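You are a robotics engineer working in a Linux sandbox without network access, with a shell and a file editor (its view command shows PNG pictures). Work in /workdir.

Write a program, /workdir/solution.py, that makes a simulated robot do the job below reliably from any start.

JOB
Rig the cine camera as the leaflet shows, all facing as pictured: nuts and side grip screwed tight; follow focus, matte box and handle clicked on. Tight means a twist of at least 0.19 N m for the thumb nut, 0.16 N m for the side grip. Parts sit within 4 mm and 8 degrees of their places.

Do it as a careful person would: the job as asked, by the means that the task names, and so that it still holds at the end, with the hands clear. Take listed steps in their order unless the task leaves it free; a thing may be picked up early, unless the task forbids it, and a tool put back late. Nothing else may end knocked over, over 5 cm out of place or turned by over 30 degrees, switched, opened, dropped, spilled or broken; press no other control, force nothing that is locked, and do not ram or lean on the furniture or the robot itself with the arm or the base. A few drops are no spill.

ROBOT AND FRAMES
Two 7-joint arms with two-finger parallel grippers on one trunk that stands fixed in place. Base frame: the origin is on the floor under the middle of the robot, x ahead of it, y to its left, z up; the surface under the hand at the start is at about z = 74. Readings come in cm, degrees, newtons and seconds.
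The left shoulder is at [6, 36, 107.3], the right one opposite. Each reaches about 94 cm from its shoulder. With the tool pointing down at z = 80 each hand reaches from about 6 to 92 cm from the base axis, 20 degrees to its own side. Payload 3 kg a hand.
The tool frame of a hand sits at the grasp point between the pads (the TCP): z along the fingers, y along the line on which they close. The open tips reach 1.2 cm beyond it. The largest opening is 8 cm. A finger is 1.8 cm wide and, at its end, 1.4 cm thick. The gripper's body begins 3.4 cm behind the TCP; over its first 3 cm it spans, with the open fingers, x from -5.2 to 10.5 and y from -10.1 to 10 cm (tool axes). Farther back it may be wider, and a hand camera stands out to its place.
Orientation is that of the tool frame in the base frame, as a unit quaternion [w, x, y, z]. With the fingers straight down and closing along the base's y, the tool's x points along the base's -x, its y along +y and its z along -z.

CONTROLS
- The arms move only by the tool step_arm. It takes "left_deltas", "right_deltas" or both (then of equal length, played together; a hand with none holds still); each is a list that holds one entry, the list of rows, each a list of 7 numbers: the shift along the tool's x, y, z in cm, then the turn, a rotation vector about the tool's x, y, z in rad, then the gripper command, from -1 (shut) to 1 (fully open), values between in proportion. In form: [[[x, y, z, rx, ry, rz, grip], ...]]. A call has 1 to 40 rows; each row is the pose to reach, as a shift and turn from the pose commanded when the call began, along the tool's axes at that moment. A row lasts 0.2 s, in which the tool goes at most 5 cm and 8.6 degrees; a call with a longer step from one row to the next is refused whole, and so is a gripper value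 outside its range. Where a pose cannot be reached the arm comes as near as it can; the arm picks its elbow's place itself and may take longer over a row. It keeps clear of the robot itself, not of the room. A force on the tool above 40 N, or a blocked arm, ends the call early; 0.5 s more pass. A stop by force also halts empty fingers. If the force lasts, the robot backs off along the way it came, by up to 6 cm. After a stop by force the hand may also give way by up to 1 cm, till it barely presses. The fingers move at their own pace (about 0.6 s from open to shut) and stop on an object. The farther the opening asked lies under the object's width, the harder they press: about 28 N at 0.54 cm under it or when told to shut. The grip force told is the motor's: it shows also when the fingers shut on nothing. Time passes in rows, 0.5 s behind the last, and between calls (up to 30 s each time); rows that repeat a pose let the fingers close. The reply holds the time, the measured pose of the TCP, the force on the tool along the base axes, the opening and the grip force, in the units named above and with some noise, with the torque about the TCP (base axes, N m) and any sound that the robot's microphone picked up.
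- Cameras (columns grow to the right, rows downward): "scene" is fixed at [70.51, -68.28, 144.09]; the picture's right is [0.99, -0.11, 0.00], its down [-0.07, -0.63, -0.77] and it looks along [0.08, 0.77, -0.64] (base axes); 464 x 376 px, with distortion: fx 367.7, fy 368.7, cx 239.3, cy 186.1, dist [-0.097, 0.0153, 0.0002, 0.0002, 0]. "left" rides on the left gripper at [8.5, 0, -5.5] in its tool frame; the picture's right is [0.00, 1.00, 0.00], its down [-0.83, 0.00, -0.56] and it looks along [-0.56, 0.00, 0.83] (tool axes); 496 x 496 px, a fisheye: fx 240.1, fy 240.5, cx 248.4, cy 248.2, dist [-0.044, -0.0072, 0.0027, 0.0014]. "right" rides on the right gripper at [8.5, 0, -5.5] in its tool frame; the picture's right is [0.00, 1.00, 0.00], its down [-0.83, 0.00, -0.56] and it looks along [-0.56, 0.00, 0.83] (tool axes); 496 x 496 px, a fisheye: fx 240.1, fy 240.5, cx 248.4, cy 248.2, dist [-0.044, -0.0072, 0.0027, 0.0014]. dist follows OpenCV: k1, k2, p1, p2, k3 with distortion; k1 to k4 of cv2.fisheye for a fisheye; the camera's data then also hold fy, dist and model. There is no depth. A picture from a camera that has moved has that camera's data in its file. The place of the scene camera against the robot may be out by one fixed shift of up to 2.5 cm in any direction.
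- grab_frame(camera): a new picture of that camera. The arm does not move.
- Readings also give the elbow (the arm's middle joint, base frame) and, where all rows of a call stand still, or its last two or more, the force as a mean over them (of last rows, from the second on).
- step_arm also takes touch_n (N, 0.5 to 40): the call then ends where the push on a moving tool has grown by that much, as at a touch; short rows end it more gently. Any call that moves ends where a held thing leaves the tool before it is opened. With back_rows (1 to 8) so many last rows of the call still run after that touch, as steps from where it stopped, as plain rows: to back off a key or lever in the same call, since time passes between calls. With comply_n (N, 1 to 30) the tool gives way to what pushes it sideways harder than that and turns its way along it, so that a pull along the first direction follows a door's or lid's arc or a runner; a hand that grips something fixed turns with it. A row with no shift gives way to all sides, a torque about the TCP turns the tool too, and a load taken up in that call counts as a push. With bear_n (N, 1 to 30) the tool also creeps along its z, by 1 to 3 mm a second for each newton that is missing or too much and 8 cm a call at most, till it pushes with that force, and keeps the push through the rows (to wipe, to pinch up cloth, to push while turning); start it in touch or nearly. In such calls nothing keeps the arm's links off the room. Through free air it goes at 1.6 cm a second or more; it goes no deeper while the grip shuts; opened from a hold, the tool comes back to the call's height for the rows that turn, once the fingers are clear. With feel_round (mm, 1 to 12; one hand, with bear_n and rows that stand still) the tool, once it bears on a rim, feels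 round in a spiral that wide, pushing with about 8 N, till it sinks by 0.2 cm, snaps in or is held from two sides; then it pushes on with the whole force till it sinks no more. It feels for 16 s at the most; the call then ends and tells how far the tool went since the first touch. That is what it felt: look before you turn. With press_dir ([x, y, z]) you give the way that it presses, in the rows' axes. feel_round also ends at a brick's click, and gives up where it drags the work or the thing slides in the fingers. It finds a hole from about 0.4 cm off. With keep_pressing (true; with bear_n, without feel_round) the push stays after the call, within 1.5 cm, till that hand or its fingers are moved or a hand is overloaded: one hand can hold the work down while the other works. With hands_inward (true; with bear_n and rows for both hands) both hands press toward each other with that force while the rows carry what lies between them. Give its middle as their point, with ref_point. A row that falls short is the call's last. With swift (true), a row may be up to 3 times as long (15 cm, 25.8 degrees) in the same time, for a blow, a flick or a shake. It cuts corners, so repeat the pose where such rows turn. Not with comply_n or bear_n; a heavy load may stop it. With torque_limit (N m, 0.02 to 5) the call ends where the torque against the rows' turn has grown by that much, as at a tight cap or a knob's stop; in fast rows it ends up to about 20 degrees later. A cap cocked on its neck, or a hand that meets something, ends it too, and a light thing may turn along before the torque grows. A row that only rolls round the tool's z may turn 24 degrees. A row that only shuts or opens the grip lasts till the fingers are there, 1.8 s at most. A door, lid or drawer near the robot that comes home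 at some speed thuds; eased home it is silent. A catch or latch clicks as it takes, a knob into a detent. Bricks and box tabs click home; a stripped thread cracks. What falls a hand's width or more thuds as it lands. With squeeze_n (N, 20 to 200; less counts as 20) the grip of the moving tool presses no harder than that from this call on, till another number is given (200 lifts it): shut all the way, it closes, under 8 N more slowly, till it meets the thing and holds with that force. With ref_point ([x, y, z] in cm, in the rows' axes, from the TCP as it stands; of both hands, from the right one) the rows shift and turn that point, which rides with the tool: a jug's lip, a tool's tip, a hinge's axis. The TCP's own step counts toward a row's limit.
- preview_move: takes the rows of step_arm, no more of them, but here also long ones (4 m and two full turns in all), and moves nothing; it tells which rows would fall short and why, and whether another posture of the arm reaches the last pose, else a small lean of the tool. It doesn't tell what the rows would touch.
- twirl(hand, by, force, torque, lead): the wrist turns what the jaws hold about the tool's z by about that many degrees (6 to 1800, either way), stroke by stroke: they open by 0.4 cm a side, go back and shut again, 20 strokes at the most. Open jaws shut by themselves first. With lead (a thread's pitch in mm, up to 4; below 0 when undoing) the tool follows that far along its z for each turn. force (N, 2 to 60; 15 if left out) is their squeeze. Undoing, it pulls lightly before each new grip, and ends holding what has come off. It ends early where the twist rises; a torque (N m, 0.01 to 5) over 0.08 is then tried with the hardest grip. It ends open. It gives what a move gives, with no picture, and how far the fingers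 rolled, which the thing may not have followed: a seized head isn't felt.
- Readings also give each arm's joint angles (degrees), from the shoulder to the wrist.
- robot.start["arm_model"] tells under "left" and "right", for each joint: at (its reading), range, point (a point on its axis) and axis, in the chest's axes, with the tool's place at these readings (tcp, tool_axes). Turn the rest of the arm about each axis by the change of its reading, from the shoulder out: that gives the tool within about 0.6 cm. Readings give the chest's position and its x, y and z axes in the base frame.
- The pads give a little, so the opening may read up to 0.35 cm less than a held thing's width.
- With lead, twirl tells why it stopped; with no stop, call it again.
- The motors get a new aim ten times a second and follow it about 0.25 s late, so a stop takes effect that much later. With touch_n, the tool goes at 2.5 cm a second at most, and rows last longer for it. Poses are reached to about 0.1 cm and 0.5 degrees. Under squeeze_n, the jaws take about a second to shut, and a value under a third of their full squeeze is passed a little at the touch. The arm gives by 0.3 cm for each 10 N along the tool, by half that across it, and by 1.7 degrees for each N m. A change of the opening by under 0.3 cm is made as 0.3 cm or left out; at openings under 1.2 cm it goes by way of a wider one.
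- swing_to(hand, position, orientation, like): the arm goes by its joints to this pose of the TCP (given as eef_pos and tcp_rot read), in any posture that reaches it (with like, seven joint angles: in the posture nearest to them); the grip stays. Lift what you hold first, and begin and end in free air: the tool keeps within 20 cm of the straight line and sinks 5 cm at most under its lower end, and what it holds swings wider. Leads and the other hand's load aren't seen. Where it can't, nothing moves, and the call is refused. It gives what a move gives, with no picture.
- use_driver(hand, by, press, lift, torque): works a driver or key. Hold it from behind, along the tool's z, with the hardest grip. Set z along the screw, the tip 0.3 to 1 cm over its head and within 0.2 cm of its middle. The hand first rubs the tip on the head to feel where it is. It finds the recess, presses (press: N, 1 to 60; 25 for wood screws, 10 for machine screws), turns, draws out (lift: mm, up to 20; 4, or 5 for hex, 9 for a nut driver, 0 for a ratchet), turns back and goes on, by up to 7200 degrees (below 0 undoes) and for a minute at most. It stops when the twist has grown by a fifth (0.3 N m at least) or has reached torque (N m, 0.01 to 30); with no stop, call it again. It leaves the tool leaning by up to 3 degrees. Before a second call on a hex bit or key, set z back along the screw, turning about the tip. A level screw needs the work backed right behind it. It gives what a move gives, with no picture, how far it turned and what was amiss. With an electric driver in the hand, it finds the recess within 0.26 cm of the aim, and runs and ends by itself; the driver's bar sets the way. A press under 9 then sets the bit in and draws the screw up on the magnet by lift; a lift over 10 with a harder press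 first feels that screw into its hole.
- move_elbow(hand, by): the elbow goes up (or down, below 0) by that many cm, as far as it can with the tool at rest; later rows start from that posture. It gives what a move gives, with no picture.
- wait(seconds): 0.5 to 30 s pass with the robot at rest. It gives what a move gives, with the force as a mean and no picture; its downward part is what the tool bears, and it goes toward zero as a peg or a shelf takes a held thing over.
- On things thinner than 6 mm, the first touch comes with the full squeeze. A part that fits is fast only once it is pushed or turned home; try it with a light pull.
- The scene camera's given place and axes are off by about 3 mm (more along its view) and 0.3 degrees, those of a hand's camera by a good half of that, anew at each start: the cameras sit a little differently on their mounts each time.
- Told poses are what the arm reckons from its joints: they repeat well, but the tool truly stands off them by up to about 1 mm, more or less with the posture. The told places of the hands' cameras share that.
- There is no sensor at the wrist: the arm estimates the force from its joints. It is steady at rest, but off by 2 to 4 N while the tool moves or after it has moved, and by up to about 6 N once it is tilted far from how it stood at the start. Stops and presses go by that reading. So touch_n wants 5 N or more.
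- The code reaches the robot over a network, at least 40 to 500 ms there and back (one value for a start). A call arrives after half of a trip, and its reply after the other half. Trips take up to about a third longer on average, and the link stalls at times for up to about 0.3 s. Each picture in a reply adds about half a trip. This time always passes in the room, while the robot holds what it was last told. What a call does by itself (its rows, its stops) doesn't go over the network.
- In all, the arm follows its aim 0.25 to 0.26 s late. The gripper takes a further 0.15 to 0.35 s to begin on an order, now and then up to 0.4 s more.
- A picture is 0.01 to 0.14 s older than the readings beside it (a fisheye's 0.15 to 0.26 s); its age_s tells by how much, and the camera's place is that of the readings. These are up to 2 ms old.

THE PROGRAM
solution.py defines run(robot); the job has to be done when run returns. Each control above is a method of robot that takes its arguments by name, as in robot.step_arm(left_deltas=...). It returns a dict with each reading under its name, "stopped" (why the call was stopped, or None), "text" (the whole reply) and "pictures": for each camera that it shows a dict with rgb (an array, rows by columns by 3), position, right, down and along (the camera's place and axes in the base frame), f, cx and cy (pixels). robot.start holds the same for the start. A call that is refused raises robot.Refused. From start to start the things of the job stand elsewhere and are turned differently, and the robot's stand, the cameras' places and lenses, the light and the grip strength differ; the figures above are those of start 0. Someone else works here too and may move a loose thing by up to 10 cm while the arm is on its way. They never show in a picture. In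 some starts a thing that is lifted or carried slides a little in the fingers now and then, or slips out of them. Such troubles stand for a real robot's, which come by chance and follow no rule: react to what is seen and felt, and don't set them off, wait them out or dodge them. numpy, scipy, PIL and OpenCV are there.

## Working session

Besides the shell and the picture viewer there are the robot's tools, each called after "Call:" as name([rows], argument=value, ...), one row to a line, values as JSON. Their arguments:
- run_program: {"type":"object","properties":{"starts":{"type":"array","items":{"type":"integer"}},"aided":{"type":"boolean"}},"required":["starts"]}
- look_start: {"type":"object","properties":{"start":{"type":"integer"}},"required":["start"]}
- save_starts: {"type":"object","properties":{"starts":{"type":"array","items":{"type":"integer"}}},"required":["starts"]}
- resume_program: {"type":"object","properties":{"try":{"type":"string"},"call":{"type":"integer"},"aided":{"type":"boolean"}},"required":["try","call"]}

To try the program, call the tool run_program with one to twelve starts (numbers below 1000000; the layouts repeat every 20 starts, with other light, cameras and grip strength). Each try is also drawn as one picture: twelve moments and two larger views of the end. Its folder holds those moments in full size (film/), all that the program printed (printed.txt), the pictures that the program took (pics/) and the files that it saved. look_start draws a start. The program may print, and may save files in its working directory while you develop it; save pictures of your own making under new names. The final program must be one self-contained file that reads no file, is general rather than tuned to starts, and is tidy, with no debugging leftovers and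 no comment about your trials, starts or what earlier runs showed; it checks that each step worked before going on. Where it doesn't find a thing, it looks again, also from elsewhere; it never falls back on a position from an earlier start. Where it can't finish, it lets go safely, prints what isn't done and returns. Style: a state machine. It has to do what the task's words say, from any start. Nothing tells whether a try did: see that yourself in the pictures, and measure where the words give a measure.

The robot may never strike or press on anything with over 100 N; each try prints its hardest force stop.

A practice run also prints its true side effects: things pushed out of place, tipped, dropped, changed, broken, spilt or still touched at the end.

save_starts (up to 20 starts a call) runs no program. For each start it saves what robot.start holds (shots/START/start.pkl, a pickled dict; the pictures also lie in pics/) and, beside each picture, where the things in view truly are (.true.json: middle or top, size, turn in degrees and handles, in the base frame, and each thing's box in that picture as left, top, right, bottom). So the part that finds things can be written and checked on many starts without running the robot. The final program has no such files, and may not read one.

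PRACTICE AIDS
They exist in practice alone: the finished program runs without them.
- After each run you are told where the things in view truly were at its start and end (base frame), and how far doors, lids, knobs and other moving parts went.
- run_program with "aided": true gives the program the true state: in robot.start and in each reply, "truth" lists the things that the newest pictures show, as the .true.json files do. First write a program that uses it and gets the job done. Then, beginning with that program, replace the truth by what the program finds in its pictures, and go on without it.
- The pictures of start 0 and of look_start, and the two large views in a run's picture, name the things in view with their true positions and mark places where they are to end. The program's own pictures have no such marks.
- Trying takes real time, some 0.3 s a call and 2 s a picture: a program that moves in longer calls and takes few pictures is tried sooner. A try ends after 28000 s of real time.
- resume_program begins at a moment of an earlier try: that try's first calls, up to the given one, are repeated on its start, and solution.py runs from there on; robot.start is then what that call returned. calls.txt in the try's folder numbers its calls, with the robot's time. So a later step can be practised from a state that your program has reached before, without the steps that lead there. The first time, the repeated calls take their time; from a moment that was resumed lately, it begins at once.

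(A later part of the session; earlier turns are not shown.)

```bash
cd /workdir && cat src/80_job.py
```

```text
# ---------------------------------------------------------------- the state machine

STATIONS = [[((50, 38), 0), ((68, 38), 0), ((68, 12), 0), ((50, 12), 0)],
            [((44, 54), 0), ((62, 52), 40), ((58, 28), -60), ((72, 24), 0), ((62, 2), 0), ((44, 4), -30)]]


class Job:
    """Each state is a method that does its step, checks it and returns the next state."""

    def __init__(self, robot):
        self.link = Link(robot)
        self.scene = Scene(self.link)
        self.planner = Planner(self.scene)
        self.part, self.move = self.scene.base, None
        self.stations, self.lost = 0, False

    def run(self):
        state = self.survey
        while state:
            try:
                state = state()
            except Trouble as trouble:
                print(f"{self.part.name}: {trouble}")
                self.part.setbacks += 1
                self.lost = isinstance(trouble, Lost)
                state = self.recover if self.part.setbacks <= 8 else None
        self.finish()

    # Motions that several states share.

    def go(self, hand, poses, **options):
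        """Play the poses; a stop, a shortfall or a lost load is trouble."""
        reply = hand.play(poses, **options)
        self.check_hold()
        if reply["stopped"] or gap_between(hand.tool, poses[-1])[0] > 1.0:
            raise Trouble(f"the {hand.side} hand was held up: {reply['stopped']}")

    def travel(self, hand, end):
        other = self.scene.other(hand)
        if gap_between(other.tool, other.home)[0] > 3 and end is not hand.home:
            self.travel(other, other.home)
        path = self.planner.route(hand, end)
        if not path and gap_between(hand.tool, hand.home)[0] > 3 and end is not hand.home:
            self.travel(hand, hand.home)
            path = self.planner.route(hand, end)
        if not path:
            raise Trouble(f"the {hand.side} hand finds no way")
        self.go(hand, path)

    def check_hold(self):
        hold = self.scene.hold
        if hold and not hold.firm():
            self.scene.hold = None
            if hold.part is not self.scene.base:
                hold.part.place = None
            raise Trouble("it slipped out of the fingers")

    def open_hand(self, opening):
        hold = self.scene.hold
        self.scene.put(hold.part, hold.where())
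        self.scene.hold = None
        hold.hand.open_to(opening)

    def draw_back(self, hand):
        near, far = backed(hand.aim, 1.5), backed(hand.aim, STANDOFF)
        self.go(hand, between(hand.aim, near, 0, 0.75) + between(near, far, 0, 2) + [far])

    def let_go(self, opening):
        self.open_hand(opening)
        self.draw_back(self.move.hand)

    def lower(self):
        """Put what is held straight down on whatever is under it."""
        if self.scene.hold:
            hand = self.scene.hold.hand
            drop = lowest(self.scene.load(hand, hand.tool) + gripper(hand.tool, hand.opening)) - TABLE + 1
            hand.play(between(hand.aim, shifted(hand.aim, -drop * UP), 0, 0.25), touch_n=22 if self.part is self.scene.base else 7)
            hand.aim = hand.tool
            self.let_go(self.move.parting)

    def divert(self):
        """Make a free spot of the table the held part's goal."""
        move, kind = copy.copy(self.move), self.part.kind
        rest = np.argmax([place[2, :3] @ self.scene.hold.where()[2, :3] for place in kind.rests])
        if next(self.planner.placings(self.part, move, rest), None) is not None:
            self.move = move

    def height(self):
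        """How far the held part is above its seat."""
        return (inverse(self.move.goal) @ self.scene.hold.where())[2, 3]

    def seated(self):
        part = self.part
        return self.height() < part.thread + min(0.5, 0.55 * (part.entry - part.thread))

    def over_goal(self, height):
        return self.scene.hold.tool_for(self.move.goal @ pose((0, 0, height)))

    # The states.

    def survey(self):
        """Look over the whole table, from other stations each time, and find all things."""
        scene, views = self.scene, []
        for hand in scene.hands:
            for (x, y), yaw in STATIONS[self.stations % len(STATIONS)]:
                tool = pose((x, hand.sign * y, 103), turn("z", hand.sign * yaw) @ DOWN)
                hanging = lowest(gripper(tool, 8) + scene.load(hand, tool))
                top = max((apply(place, shape.corners)[:, 2].max() for shape, place in scene.bodies()), default=0)
                self.travel(hand, shifted(tool, max(0, top + 3 - hanging) * UP))
                views.append(scene.look(hand))
        if scene.ground is None:
            for hand in scene.hands:
                hand.calibrate(views)
        scene.take_stock(views)
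        if self.part.place is None:
            self.stations += 1
            raise Trouble("it isn't to be seen")
        return self.bring if scene.hold else self.choose

    def choose(self):
        """Go on with the leaflet's next part."""
        self.part = next((part for part in self.scene.parts if not part.mounted), self.part)
        if self.part.mounted:
            return None
        return self.survey if self.part.place is None else self.plan

    def plan(self):
        part, planner = self.part, self.planner
        if part is self.scene.base:
            goal = planner.base_goal() if part.setbacks < 5 else None
            self.move = None if goal is None else planner.base_move(goal)
            if self.move is None:
                part.mounted = True
                return self.choose
        else:
            self.move = planner.mounting(part, part.place) or planner.parking(part)
            if self.move is None:
                self.part, self.move = planner.clearing(part)
            if self.move is None:
                part.doubt()
                raise Trouble("no hand can take it as it lies")
        return self.approach

    def approach(self):
        """Stand the open hand off the part and make sure of the part's place."""
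        part, move, hand = self.part, self.move, self.move.hand
        planned = part.place
        hand.open_to(move.opening)
        self.travel(hand, backed(planned @ move.grip, STANDOFF))
        if not self.scene.refit_loose(part, [self.scene.look(hand)]):
            if part is not self.scene.base:
                part.doubt()
            raise Trouble("it is no longer where it was seen")
        part.place = min((part.place @ twin for twin in part.kind.twins()), key=lambda place: gap_between(place, planned)[1])
        distance, angle = gap_between(planned, part.place)
        return self.plan if distance > 1.2 or angle > 20 else self.grasp

    def grasp(self):
        part, move, hand = self.part, self.move, self.move.hand
        tool = part.place @ move.grip
        self.go(hand, between(hand.aim, backed(tool, STANDOFF - 1)))
        hand.play(between(hand.aim, backed(tool, 1), 0, 0.5) + between(backed(tool, 1), tool, 0, 0.25) + [tool], touch_n=7)
        if gap_between(hand.tool, tool)[0] > 0.4:
            raise Trouble("the fingers met something on the way to it")
        hand.open_to(8 if move.pinch.inside else 0)
        if abs(hand.opening - move.pinch.width) > 0.5:
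            hand.open_to(move.opening)
            raise Trouble("the fingers didn't close on it")
        self.scene.hold = Hold(hand, part)
        if move.path:
            return self.shift_base
        self.go(hand, between(hand.aim, shifted(hand.aim, 2.4 * UP), 0, 0.8))
        return self.bring

    def shift_base(self):
        """Carry the base just over the trays' rims, or drag it, and see where it has come to stand."""
        move, hand, hold = self.move, self.move.hand, self.scene.hold
        lift = 2.3 * UP * move.pinch.inside
        self.go(hand, between(hand.aim, shifted(hand.aim, lift), 0, 0.4)
                + [shifted(hold.tool_for(place), lift) for place in move.path])
        self.go(hand, between(hand.aim, hold.tool_for(move.goal), 0, 0.4) + [hold.tool_for(move.goal)])
        self.let_go(move.parting)
        if not self.scene.refit_rig([self.scene.look(hand)], 0.8):
            raise Trouble("it isn't where it was set down")
        return self.choose

    def bring(self):
        return self.align if self.move.mounts else self.set_down

    def set_down(self):
        """Put the part on a free spot of the table, to take it anew."""
        scene, move, hand = self.scene, self.move, self.move.hand
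        self.travel(hand, shifted(scene.hold.tool_for(move.goal), 5 * UP))
        scene.refit_held([scene.look(hand)])
        tool = scene.hold.tool_for(move.goal)
        self.go(hand, between(hand.aim, shifted(tool, 1.5 * UP), None, 1.0))
        hand.play(between(hand.aim, shifted(tool, -0.6 * UP), 0, 0.15), touch_n=6)
        self.check_hold()
        hand.aim = shifted(hand.tool, 0.03 * UP)
        self.let_go(move.parting)
        self.part.place = self.part.kind.tidied(self.part.place)
        if not scene.refit_loose(self.part, [scene.look(hand)]):
            raise Trouble("it didn't stay where it was set down")
        return self.choose

    def align(self):
        """Hover over the seat and look, till the part hangs right above it."""
        scene, part, move, hand = self.scene, self.part, self.move, self.move.hand
        views = []
        for attempt in range(5):
            move.goal = min(part.seats(), key=lambda seat: gap_between(seat, move.goal)[1])
            hover = self.over_goal(part.entry + (0.6 if attempt else 3.5))
            if attempt:
                self.go(hand, between(hand.aim, hover, None, 0.5) + [hover], touch_n=8)
            else:
                self.travel(hand, hover)
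            views = views[-1:] + [scene.look(hand)]
            if not scene.refit_rig(views, 0.15 if attempt else 0.4):
                raise Lost("the rig is no longer where it was seen")
            if part.host is not scene.base:
                fit = scene.fit(part.host, part.host.place, views, (0.08, 0.08, 0.05, 0.4, 0.4, 0.8))
                part.host.place = fit.place if fit.merit > FAINT else part.host.place
            scene.refit_held(views)
            move.goal = min(part.seats(), key=lambda seat: gap_between(seat, move.goal)[1])
            distance, angle = gap_between(hand.tool, self.over_goal(part.entry + 0.6))
            if attempt and distance < 0.4 and angle < 2.5:
                return self.insert
        raise Trouble("it doesn't come to hang over its seat")

    def insert(self):
        """Lower the part onto its seat; where it lands on a rim, feel for the way in."""
        part, hand = self.part, self.move.hand
        self.link.sounds.clear()
        hand.settle(self.over_goal(part.entry + 0.35))
        marks = [hand.aim] + [self.over_goal(z) for z in (part.entry - 0.3, min(part.entry - 0.3, part.thread + 0.5), part.thread - 0.45)]
        hand.play([tool for a, b, step in zip(marks, marks[1:], (0.15, 0.5, 0.15)) for tool in between(a, b, 0, step)], touch_n=7)
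        self.check_hold()
        if not self.seated():
            down = -hand.aim[:3, :3].T @ self.move.goal[:3, 2]
            hand.play([hand.aim] * 2, feel_round=4, bear_n=12, press_dir=down.tolist())
            hand.aim = hand.tool
            self.check_hold()
        if not self.seated():
            raise Trouble("it doesn't go onto its seat")
        return self.click if part.clicks else self.screw if part.torque else self.release

    def click(self):
        """Push the part home till its catch is heard, or holds against a light pull."""
        hand = self.move.hand
        rest = hand.tool
        for depth in (1.15, 1.6):
            if not any(re.search("snap|click", sound) for sound in self.link.sounds):
                hand.play(between(hand.aim, shifted(rest, -depth * UP), 0, 0.15), touch_n=30)
                hand.play(between(hand.aim, shifted(rest, -0.1 * UP), 0, 0.5))
                self.check_hold()
        if not any(re.search("snap|click", sound) for sound in self.link.sounds):
            rest = hand.tool
            if not hand.play(between(hand.aim, shifted(rest, 0.8 * UP), 0, 0.1), touch_n=9)["stopped"]:
                raise Trouble("it didn't click")
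            hand.settle(rest)
        return self.release

    def screw(self):
        """Turn the part stroke by stroke, till two strokes running end at the twist that makes it tight."""
        part, move, hand = self.part, self.move, self.move.hand
        wide = move.pinch.width + 0.9
        hand.aim = hand.tool
        self.open_hand(wide)
        tool = pose(apply(move.goal, move.pinch.centre) - 0.15 * UP, turn("z", heading(hand.tool) + 180) @ DOWN)
        axis, half = self.planner.stroke(hand, part, tool, wide)
        stops = 0
        for _ in range(int(2400 / (2 * half + 10))):
            hand.roll(axis, -half, 22)
            hand.open_to(0)
            if abs(hand.opening - move.pinch.width) > 0.5:
                hand.open_to(wide)
                raise Trouble("the fingers don't close on it")
            reply = hand.roll(backed(axis, -0.06), half, 5 if stops else 14, torque_limit=part.torque)
            stops = stops + 1 if reply["stopped"] else 0
            hand.open_to(wide)
            if stops == 2:
                return self.release
        raise Trouble("it doesn't come tight")

    def release(self):
        """Let go, and see that the part sits at its seat."""
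        scene, part, hand = self.scene, self.part, self.move.hand
        if scene.hold:
            hand.aim = shifted(hand.tool, 0.03 * UP)
            self.open_hand(self.move.parting)
        self.draw_back(hand)
        part.place = self.move.goal
        views = [scene.look(hand)]
        fit = scene.fit(part, part.place, views, (0.15, 0.15, 0.15, 1.5, 1.5, 1.5))
        distance, angle = gap_between(fit.place, self.move.goal)
        part.place = fit.place
        if fit.merit < FAINT or distance > 0.35 or angle > 5:
            raise Trouble("it doesn't sit at its seat")
        part.place, part.mounted = self.move.goal, True
        return self.choose

    def recover(self):
        """After trouble: get the hand clear, then try again with what it holds, or see anew where everything is."""
        scene, part, hold = self.scene, self.part, self.scene.hold
        for hand in scene.hands:
            hand.aim = hand.tool
        hand = self.move.hand if self.move else None
        if hold and part is scene.base:
            self.lower()
        elif hold:
            if hand.play(between(hand.aim, shifted(hand.aim, 2.5 * UP), 0, 0.25), touch_n=12)["stopped"]:
                self.check_hold()
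                self.lower()
        elif hand and hand.aim[2, 3] < 100:
            hand.play(between(hand.aim, backed(hand.aim, 4), 0, 0.8))
        if self.lost or not scene.hold:
            return self.survey
        hold.tries += 1
        if hold.tries > 2 and part.kind.upright:
            self.divert()
        return self.bring

    def finish(self):
        """Put down what is held, take both hands clear and tell what is left to do."""
        steps = [self.divert, self.set_down, self.lower] if self.scene.hold and self.part is not self.scene.base else [self.lower]
        steps += [lambda hand=hand: self.travel(hand, hand.home) for hand in self.scene.hands]
        for step in steps:
            try:
                step()
            except Trouble as trouble:
                print(trouble)
        left = [part.name for part in self.scene.parts[1:] if not part.mounted]
        print("Not done: " + ", ".join(left) if left else "The camera is rigged.")


def run(robot):
    Job(robot).run()
```

```bash
cd /workdir && cat src/60_scene.py src/70_plan.py
```

```text
# ---------------------------------------------------------------- the leaflet and the scene

class Part:
    """One thing of the job.

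    `seat` is its place in the frame of its `host`.  `entry` is the height over the seat at which it
    first meets the host, and `bearing` the side of the rig from which the hand's camera should watch.
    A screwed part slides on down to `thread` cm over its seat and is then turned to `torque`.
    """

    def __init__(self, name, kind, host=None, seat=(0, 0, 0), entry=0.0, bearing=0, clicks=False, thread=0.0, torque=0.0):
        self.name, self.kind, self.host, self.seat = name, kind, host, pose(seat)
        self.entry, self.bearing, self.clicks, self.thread, self.torque = entry, bearing, clicks, thread, torque
        self.leeway = 1 if torque else 47 if kind.fold == 2 else 17
        self.place, self.mounted, self.setbacks, self.doubted = None, False, 0, []

    @property
    def body(self):
        return self.kind.shape, self.place

    def doubt(self):
        """Forget the part's place, so that it is searched for anew."""
        self.doubted = self.doubted[-2:] + [apply(self.place, self.kind.shape.centre)]
        self.place = None

    def seats(self):
        return [self.host.place @ self.seat @ twin for twin in self.kind.twins()]


def leaflet():
    """The base, then the parts in the order of the leaflet's steps."""
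    base = Part("rod base", BASE)
    matte = Part("matte box", MATTE, base, (-10.65, 0, 1.95), 1.4, 180, clicks=True)
    plate = Part("top plate", PLATE, base, (2.73, 0, 11.17), 1.9, -90)
    handle = Part("top handle", HANDLE, plate, (2.1, 0, 0.77), 0.95, 0, clicks=True)
    return [base,
            Part("follow focus", FOCUS, base, (-4.73, 0, 1.98), 1.4, 90, clicks=True),
            Part("side grip", GRIP, base, (10.96, -7.5, 0.98), 1.22, -90, thread=0.61, torque=0.3),
            *(Part("cage post", POST, base, (4.83, side * 4.2, 3.97), 9.1, side * 90) for side in BOTH),
            Part("cine camera", CAMERA, base, (2.43, 0, 3.97), 0.55, 180),
            matte,
            Part("teal filter", TEAL_FILTER, matte, (1.78, 0, 2.63), 7.97, 180),
            Part("orange filter", ORANGE_FILTER, matte, (-0.01, 0, 2.63), 7.97, 180),
            plate,
            *(Part("thumb nut", NUT, base, (4.83, side * 4.2, 11.94), 1.1, side * 90, thread=0.55, torque=0.32) for side in BOTH),
            Part("microphone", MIC, plate, (-2.2, 4.0, 0.77), 0.95, 0),
            Part("battery", BATTERY, base, (10.62, 0, 3.97), 1.4, -90),
            handle,
            Part("field monitor", MONITOR, handle, (0, 0, 4.98), 0.95, -90)]


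class Hold:
    """A part in a hand: `place` is its pose in the tool frame, `width` the opening on it."""

    def __init__(self, hand, part):
        self.hand, self.part, self.width, self.tries = hand, part, hand.opening, 0
        self.place = inverse(hand.tool) @ part.place

    def firm(self):
        return abs(self.hand.opening - self.width) < 0.6

    def tool_for(self, place):
        return place @ inverse(self.place)

    def where(self):
        return self.hand.tool @ self.place


class Scene:
    """What is known of the table, and the looks that keep it up to date."""

    def __init__(self, link):
        self.hands = [Hand(link, side) for side in ("left", "right")]
        self.parts = leaflet()
        self.base = self.parts[0]
        self.ground = self.hold = None

    def other(self, hand):
        return self.hands[hand is self.hands[0]]

    def rig(self):
        return [self.base] + [part for part in self.parts[1:] if part.mounted]

    def bodies(self, *skipped):
        """The things whose places are known, without the one that is held."""
        return [part.body for part in self.parts
                if part.place is not None and part not in skipped and not (self.hold and self.hold.part is part)]

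    def load(self, hand, tool):
        return [(self.hold.part.kind.shape, tool @ self.hold.place)] if self.hold and self.hold.hand is hand else []

    def look(self, hand):
        view = hand.look()
        view.hands = [body for each in self.hands for body in gripper(each.tool, each.opening)]
        view.bodies = view.hands + [body for each in self.hands for body in self.load(each, each.tool)]
        view.balance(self.bodies(), self.ground)
        return view

    def fit(self, part, guess, views, spread):
        others = self.bodies(part)
        return Fit(part.kind.shape, guess, views, np.array(spread), others).judge(views, others)

    def put(self, part, place):
        """Note where a part is; the base takes the mounted parts along."""
        if part is self.base:
            for other in self.rig()[1:]:
                other.place = place @ inverse(part.place) @ other.place
        part.place = place

    def refit_rig(self, views, spread):
        """Fit the base with all that is on it; returns whether it is there."""
        rig, back = self.rig(), inverse(self.base.place)
        shape = Shape([solid.moved(back @ part.place) for part in rig for solid in part.kind.shape.solids])
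        level = pose((*self.base.place[:2, 3], TABLE), turn("z", heading(self.base.place)))
        others = self.bodies(*rig)
        fit = Fit(shape, level, views, np.array([spread, spread, 0.08, 0.15, 0.15, 4 * spread]), others)
        if fit.judge(views, others).merit > FAINT:
            self.put(self.base, fit.place)
        return fit.merit > FAINT

    def refit_loose(self, part, views, need=LIKELY):
        """Fit a loose part near its known place; returns whether it is there."""
        if part is self.base:
            return self.refit_rig(views, 0.5)
        place = part.place
        standing = tilt(place) < 0.01 and place[2, 3] < TABLE + 0.75
        if standing:
            place = pose((*place[:2, 3], self.ground.level(place[:3, 3])), place[:3, :3])
        rock = 0.5 if standing else 3
        fit = self.fit(part, place, views, (0.4, 0.4, 0.12 if standing else 0.2, rock, rock, 3))
        if fit.merit > need:
            part.place = part.kind.tidied(fit.place)
        return fit.merit > need

    def refit_held(self, views):
        """Fit the held part in the tool frame: as it was gripped, unless it has plainly slid."""
        hold, seen = self.hold, []
        for view in views:
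            view = copy.copy(view)
            view.bodies = view.hands + self.bodies()
            seen.append(view.moved(inverse(view.tool)))
        pivot = inverse(hold.place)[:3, 3]
        shape = hold.part.kind.shape.about(pivot)
        stayed, slid = (Fit(shape, pose(rot=hold.place[:3, :3]), seen, np.array(spread))
                        for spread in ((0.05, 0.08, 0.04, 0.5, 3, 1.2), (0.4, 0.1, 0.4, 1.5, 7, 2)))
        fit = slid if slid.score > 1.2 * stayed.score + 0.02 else stayed
        if fit.score > FAINT:
            hold.place = fit.place @ pose(-pivot)

    def take_stock(self, views):
        """Bring all places up to date from views of the whole table."""
        if self.ground is None:
            rough = Ground(views, [])
            for view in views:
                view.balance([], rough)
        ground = self.ground or Ground(views, [])
        if self.base.place is not None and not self.refit_rig(views, 0.5) and not self.find_rig(views):
            raise Trouble("the rod base isn't to be seen")
        loose = [part for part in self.parts if not part.mounted and not (self.hold and self.hold.part is part)]
        for part in loose:
            if part.place is not None and part is not self.base:
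                near = nearest_views(views, apply(part.place, part.kind.shape.centre))
                if not near or not self.refit_loose(part, near, CLEAR):
                    part.place = None
        missing = sorted((part for part in loose if part.place is None), key=lambda part: SEARCH_ORDER.index(part.kind))
        search = missing and Search(views, ground, *REACH)
        for need in (CLEAR, LIKELY):
            for part in missing:
                fit = part.place is None and search.find(part.kind, self.bodies(), part.doubted)
                if fit and fit.merit > need:
                    part.place = part.kind.tidied(fit.place)
        if self.ground is None or not self.base.mounted:
            self.ground = Ground(views, self.bodies())

    def find_rig(self, views):
        rig, back = self.rig(), inverse(self.base.place)
        kind = Kind([solid.moved(back @ part.place) for part in rig for solid in part.kind.shape.solids], [])
        del kind.rests[1:]
        fit = Search(views, self.ground, *REACH).find(kind, self.bodies(*rig))
        if fit and fit.merit > FAINT:
            self.put(self.base, kind.tidied(fit.place))
            return self.refit_rig(views, 0.3)
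        return False


REACH = (30, -68), (98, 68)
SEARCH_ORDER = [BASE, ORANGE_FILTER, TEAL_FILTER, BATTERY, CAMERA, POST, GRIP, HANDLE, MATTE, FOCUS, NUT, PLATE, MIC, MONITOR]


# ---------------------------------------------------------------- planning

STANDOFF = 7.0


class Move:
    """A hand takes a part with its tool at `grip` in the part's frame, and brings it to `goal`."""

    def __init__(self, hand, pinch, grip, goal, mounts):
        self.hand, self.pinch, self.grip, self.goal, self.mounts = hand, pinch, grip, goal, mounts
        self.opening = self.parting = self.path = None


class Planner:
    """Chooses hands, grips, places and routes that keep clear of everything known."""

    def __init__(self, scene):
        self.scene = scene
        self.random = np.random.default_rng(0)
        self.ignored = []

    def grips(self, kind, place, floor=None):
        """The grips open to a part at that place, drawn back as far as the floor asks."""
        floor = self.scene.ground.level(place[:3, 3]) if floor is None else floor
        for number, (pinch, grip) in enumerate(kind.grips):
            tool = place @ grip
            if lean(tool) < 62 and abs(tool[2, 1]) < 0.38:
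                short = floor + 0.15 - lowest(gripper(tool, pinch.openings[-1]))
                if short < 0.9 * -tool[2, 2]:
                    yield number, pinch, backed(grip, max(0, short / -tool[2, 2]))

    def opening(self, hand, part, place, pinch, grip, margin):
        """The widest opening at which the hand gets to the grip and away again, or None."""
        scene = self.scene
        others = scene.bodies(part, *self.ignored) + scene.ground.rims + gripper(scene.other(hand).home, 8)
        for opening in pinch.openings:
            bodies = [body for by in (0, 2, 4.5, STANDOFF) for body in gripper(backed(place @ grip, by), opening)]
            if clearance(bodies, others, margin) >= margin and scene.ground.headroom(bodies) > 0 \
                    and clearance(bodies, [(part.kind.shape, place)], 0.03) >= 0.03:
                return opening
        return None

    def can_take(self, part, place, move):
        move.opening = self.opening(move.hand, part, place, move.pinch, move.grip, 0.2)
        return move.opening and move.hand.reaches(place @ move.grip)

    def can_leave(self, part, move):
        move.parting = self.opening(move.hand, part, move.goal, move.pinch, move.grip, 0.04)
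        return move.parting and move.hand.reaches(move.goal @ move.grip)

    def effort(self, part, hand, *tools):
        """A price for holding the hand at these poses; after setbacks chance has a say in it."""
        return sum(0.002 * lean(tool) ** 2 + 0.03 * lean(tool) + hand.strain(tool) for tool in tools) + self.random.uniform(0, 3 * part.setbacks)

    def mounting(self, part, place):
        """A move that takes the part from that place straight to its seat, or None."""
        options = []
        for (_, pinch, grip), hand in itertools.product(self.grips(part.kind, place), self.scene.hands):
            if pinch.mounts and lean(grip) <= part.leeway and hand.strain(place @ grip) < 20 \
                    and self.opening(hand, part, place, pinch, grip, 0.2):
                for seat in part.seats():
                    watch = abs(wrap(heading(inverse(self.scene.base.place) @ seat @ grip) - part.bearing))
                    cost = self.effort(part, hand, place @ grip, seat @ grip) + 0.2 * lean(grip) + 0.04 * watch \
                        + pinch.price + abs(spin_between(place, seat)) * (0.1 if part.kind.fold else 0.01)
                    options.append((cost, Move(hand, pinch, grip, seat, True)))
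        options.sort(key=lambda option: option[0])
        return next((move for _, move in options[:60] if self.can_take(part, place, move) and self.can_leave(part, move)), None)

    def hops(self, part):
        """For each rest how many more regrasps it takes to mount the part, and the grips it allows."""
        kind = part.kind
        allowed = [{number: grip for number, _, grip in self.grips(kind, rest, 0)} for rest in kind.rests]
        hops = {rest: 0 for rest, grips in enumerate(allowed) if kind.stands(rest)
                and any(kind.grips[n][0].mounts and lean(grips[n]) <= part.leeway for n in grips)}
        for count in (1, 2):
            hops = {rest: count for rest, grips in enumerate(allowed)
                    if kind.stands(rest) and any(grips.keys() & allowed[done] for done in hops)} | hops
        return hops, allowed

    def spots(self, part, hand):
        """Free places on the table, the handiest first."""
        ground = self.scene.ground
        free = distance_transform_edt(~ground.grid.footprint(self.scene.bodies(part)))[::5, ::5] * ground.grid.size
        cells, room = ground.grid.cells[::5, ::5], ground.room[::5, ::5]
        cost = 0.5 * np.maximum(np.linalg.norm(cells - hand.shoulder, axis=-1) - 64, 0) - np.minimum(free, 12) \
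            - np.minimum(room, 7) + 0.15 * np.linalg.norm(cells - part.place[:2, 3], axis=-1)
        fit = (room > 3) & (free > 5)
        return cells[fit][np.argsort(cost[fit])[:8]]

    def parking(self, part):
        """A move that sets the part down where it can be taken better, or None."""
        kind = part.kind
        hops, allowed = self.hops(part)
        options = []
        for number, pinch, grip in self.grips(kind, part.place):
            for rest, hand in itertools.product(hops, self.scene.hands):
                if number in allowed[rest]:
                    drawn = max(grip, allowed[rest][number], key=lambda g: np.linalg.norm(g[:3, 3] - pinch.centre))
                    cost = 20 * hops[rest] + self.effort(part, hand, part.place @ drawn) \
                        + 0.002 * lean(kind.rests[rest] @ drawn) ** 2 + 3 * np.linalg.norm(drawn[:3, 3] - pinch.centre)
                    options.append((cost, Move(hand, pinch, drawn, None, False), rest))
        options.sort(key=lambda option: option[0])
        takes = ((move, rest) for _, move, rest in options if self.can_take(part, part.place, move))
        return next((move for move, rest in itertools.islice(takes, 4) for goal in self.placings(part, move, rest)
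                     if hops[rest] or self.mounting(part, goal)), None)

    def placings(self, part, move, rest):
        """Lead the move to one free spot of the table after another, and yield each such goal."""
        kind, move.mounts = part.kind, False
        for spot in self.spots(part, move.hand):
            goals = [pose((*spot, TABLE), turn("z", yaw)) @ kind.rests[rest] for yaw in range(0, 360, 30)]
            for move.goal in sorted(goals, key=lambda goal: abs(spin_between(part.place @ move.grip, goal @ move.grip))):
                if self.scene.ground.margin(apply(move.goal, kind.shape.corners)) > 0.5 and self.can_leave(part, move):
                    yield move.goal

    def clearing(self, part):
        """A loose neighbour that is in the way of taking the part, and a move that sets it aside."""
        loose = [other for other in self.scene.parts if not other.mounted and other is not part and other.place is not None]
        for other in sorted(loose, key=lambda other: clearance([other.body], [part.body], 12))[:4]:
            self.ignored = [other]
            helps = self.mounting(part, part.place) or self.parking(part)
            self.ignored = []
            move = helps and self.parking(other)
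            if move:
                return other, move
        return part, None

    def route(self, hand, end):
        """Poses from the hand's aim to `end`: up, across over everything, and down; or None."""
        scene, start = self.scene, hand.aim
        others = scene.bodies() + gripper(scene.other(hand).tool, 8)
        step = 3.0 if scene.load(hand, start) else 4.5

        def movers(tool):
            return gripper(tool, hand.opening) + scene.load(hand, tool)

        def clear(tool, floor):
            bodies = movers(tool)
            return lowest(bodies) > floor and clearance(bodies, others, 1.5) >= 1.5 \
                and (scene.ground is None or scene.ground.headroom(bodies) > 1.5)

        for spin, _ in hand.arm.spins(start, end, hand.joints):
            far = np.linalg.norm((end - start)[:2, 3]) > 4 or abs(spin) > 25
            for height in np.arange(min(start[2, 3], end[2, 3]), 120, 2.0):
                first, last = (shifted(tool, max(0, height - tool[2, 3]) * UP) for tool in (start, end))
                across = between(first, last, spin, step, 8)
                if all(clear(tool, TABLE + (11.5 if far else 1.5)) for tool in [first, last] + across):
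                    path = between(start, first, 0, step) + [first] + across + [last] + between(last, end, 0, 3) + [end]
                    if hand.arm.follow(path, hand.joints, 3):
                        return path
        return None

    def stroke(self, hand, part, tool, opening):
        """The widest free roll round a screw: the hand's pose in the middle of it, and half its angle."""
        others, room = self.scene.bodies(part), []
        for way in BOTH:
            angle, joints = 0, hand.joints
            while angle < 200:
                rolled = tool @ pose(rot=turn("z", way * (angle + 5)))
                track = hand.arm.follow([rolled], joints, 15)
                if not track or clearance(gripper(rolled, opening), others, 0.5) < 0.5:
                    break
                angle, joints = angle + 5, track[0]
            room.append(angle)
        half = min(100, sum(room) / 2)
        return tool @ pose(rot=turn("z", np.clip(0, half - room[0], room[1] - half))), half

    # The base is first brought to where both hands can work on it.

    def base_room(self):
        """A map of the distance to the loose parts and the leaflet, and points that cover the base."""
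        scene, grid = self.scene, self.scene.ground.grid
        taken = grid.footprint(scene.bodies(*scene.rig())) | (scene.ground.tall > 0) | ~scene.ground.top
        wire = BASE.shape.wire
        return distance_transform_edt(~taken) * grid.size, wire[np.unique(np.round(wire[:, :2] / 1.5), axis=0, return_index=True)[1]]

    def base_price(self, cells, yaw, room, cover):
        """How ill the base would stand at these places: out of reach, cramped or on a tray."""
        ground, spin = self.scene.ground, turn("z", yaw)[:2, :2].T
        sole = np.array([(x, y) for x in np.linspace(-10.5, 13.4, 13) for y in (-5, 5)] + [(9.4, -9.1), (12.5, -9.1)])
        margin = ground.margin(cells[:, None] + sole @ spin)
        gap = room[ground.grid.index(cells[:, None] + cover[:, :2] @ spin)].min(-1)
        reach = np.max([np.linalg.norm(cells + at @ spin - hand.shoulder, axis=-1)
                        for hand in self.scene.hands for at in np.array([(-8, 0), (11, 0)])], 0)
        return 0.5 * np.maximum(reach - 72, 0) + 0.1 * np.maximum(54 - cells[:, 0], 0) + 0.05 * abs(wrap(yaw + 90)) + 2 * np.maximum(2.5 - margin, 0) \
            + np.maximum(4 - gap, 0) + 30 * (margin < 0.6) + 30 * (gap < 1.2)

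    def base_goal(self):
        """The best place for the base, or None where it stands well enough."""
        grid, place = self.scene.ground.grid, self.scene.base.place
        room, cover = self.base_room()
        cells = grid.cells[(np.abs(grid.cells - (62, 0)) < (20, 22)).all(-1)]
        prices = {yaw: self.base_price(cells, yaw, room, cover) for yaw in range(-180, 180, 10)}
        yaw = min(prices, key=lambda yaw: prices[yaw].min())
        if self.base_price(place[None, :2, 3], heading(place), room, cover)[0] < prices[yaw].min() + 2:
            return None
        return pose((*cells[prices[yaw].argmin()], TABLE), turn("z", yaw))

    def base_paths(self, goal):
        """Ways for the base to its goal, turning either way, the roomier one first."""
        grid, place = self.scene.ground.grid, self.scene.base.place
        room, cover = self.base_room()
        short = wrap(heading(goal) - heading(place))
        found = []
        for spin in (short, short - np.copysign(360, short))[:1 + (abs(short) > 100)]:
            ends = np.array([(*place[:2, 3], 0), (*goal[:2, 3], spin)])
            tries = []
            for _ in range(400):
                shares = np.sort(self.random.uniform(-0.4, 1.4, (2, 2)).clip(0, 1), axis=0)[:, [0, 0, 1]]
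                middle = ends[0] + shares * (ends[1] - ends[0]) + self.random.normal(size=(2, 3)) * (3, 2, 0)
                corners = np.vstack([ends[0], middle, ends[1]])
                track = np.vstack([np.linspace(a, b, int(np.linalg.norm((b - a) / (1.5, 1.5, 6))) + 2)[1:]
                                   for a, b in zip(corners, corners[1:])])
                spun = np.exp(1j * np.radians(track[:, 2:] + heading(place))) * (cover[:, 0] + 1j * cover[:, 1])
                gaps = room[grid.index(track[:, None, :2] + np.stack([spun.real, spun.imag], -1))].min(-1)
                tries.append((np.sum(1 + 60 * np.exp(-1.2 * gaps) + 300 * (gaps < 0.6)) + 2 * (track[:, 0] - ends[:, 0].max()).clip(0).sum(), track))
            found.append(min(tries, key=lambda pair: pair[0]))
        return [[pose((x, y, TABLE), turn("z", heading(place) + spin)) for x, y, spin in track]
                for _, track in sorted(found, key=lambda pair: pair[0])]

    def base_move(self, goal):
        """A move that carries the base to its goal or, out of reach for that, drags it nearer."""
        base = self.scene.base
        nearer = shifted(base.place, 10 * unit(goal[:3, 3] - base.place[:3, 3]))
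        ways = [(True, path) for path in self.base_paths(goal)] + [(False, between(base.place, nearer, 0, 1.0))]
        for lifts, path in ways:
            options = [(self.effort(base, hand, base.place @ grip, path[-1] @ grip) + 0.5 * lean(grip), hand, pinch, grip)
                       for _, pinch, grip in self.grips(BASE, base.place, TABLE + (3.9 if lifts else 1.0))
                       for hand in self.scene.hands if pinch.inside == lifts and lean(grip) < (20 if lifts else 35)]
            for _, hand, pinch, grip in sorted(options, key=lambda option: option[0]):
                move = Move(hand, pinch, grip, path[-1], False)
                move.path, others = path, self.scene.bodies(*self.scene.rig())
                if self.can_take(base, base.place, move) and self.can_leave(base, move) \
                        and hand.arm.follow([place @ grip for place in path], hand.reaches(base.place @ grip)[0]) \
                        and all(clearance(gripper(place @ grip, 5), others, 0.5) >= 0.5 for place in path):
                    return move
        return None
```

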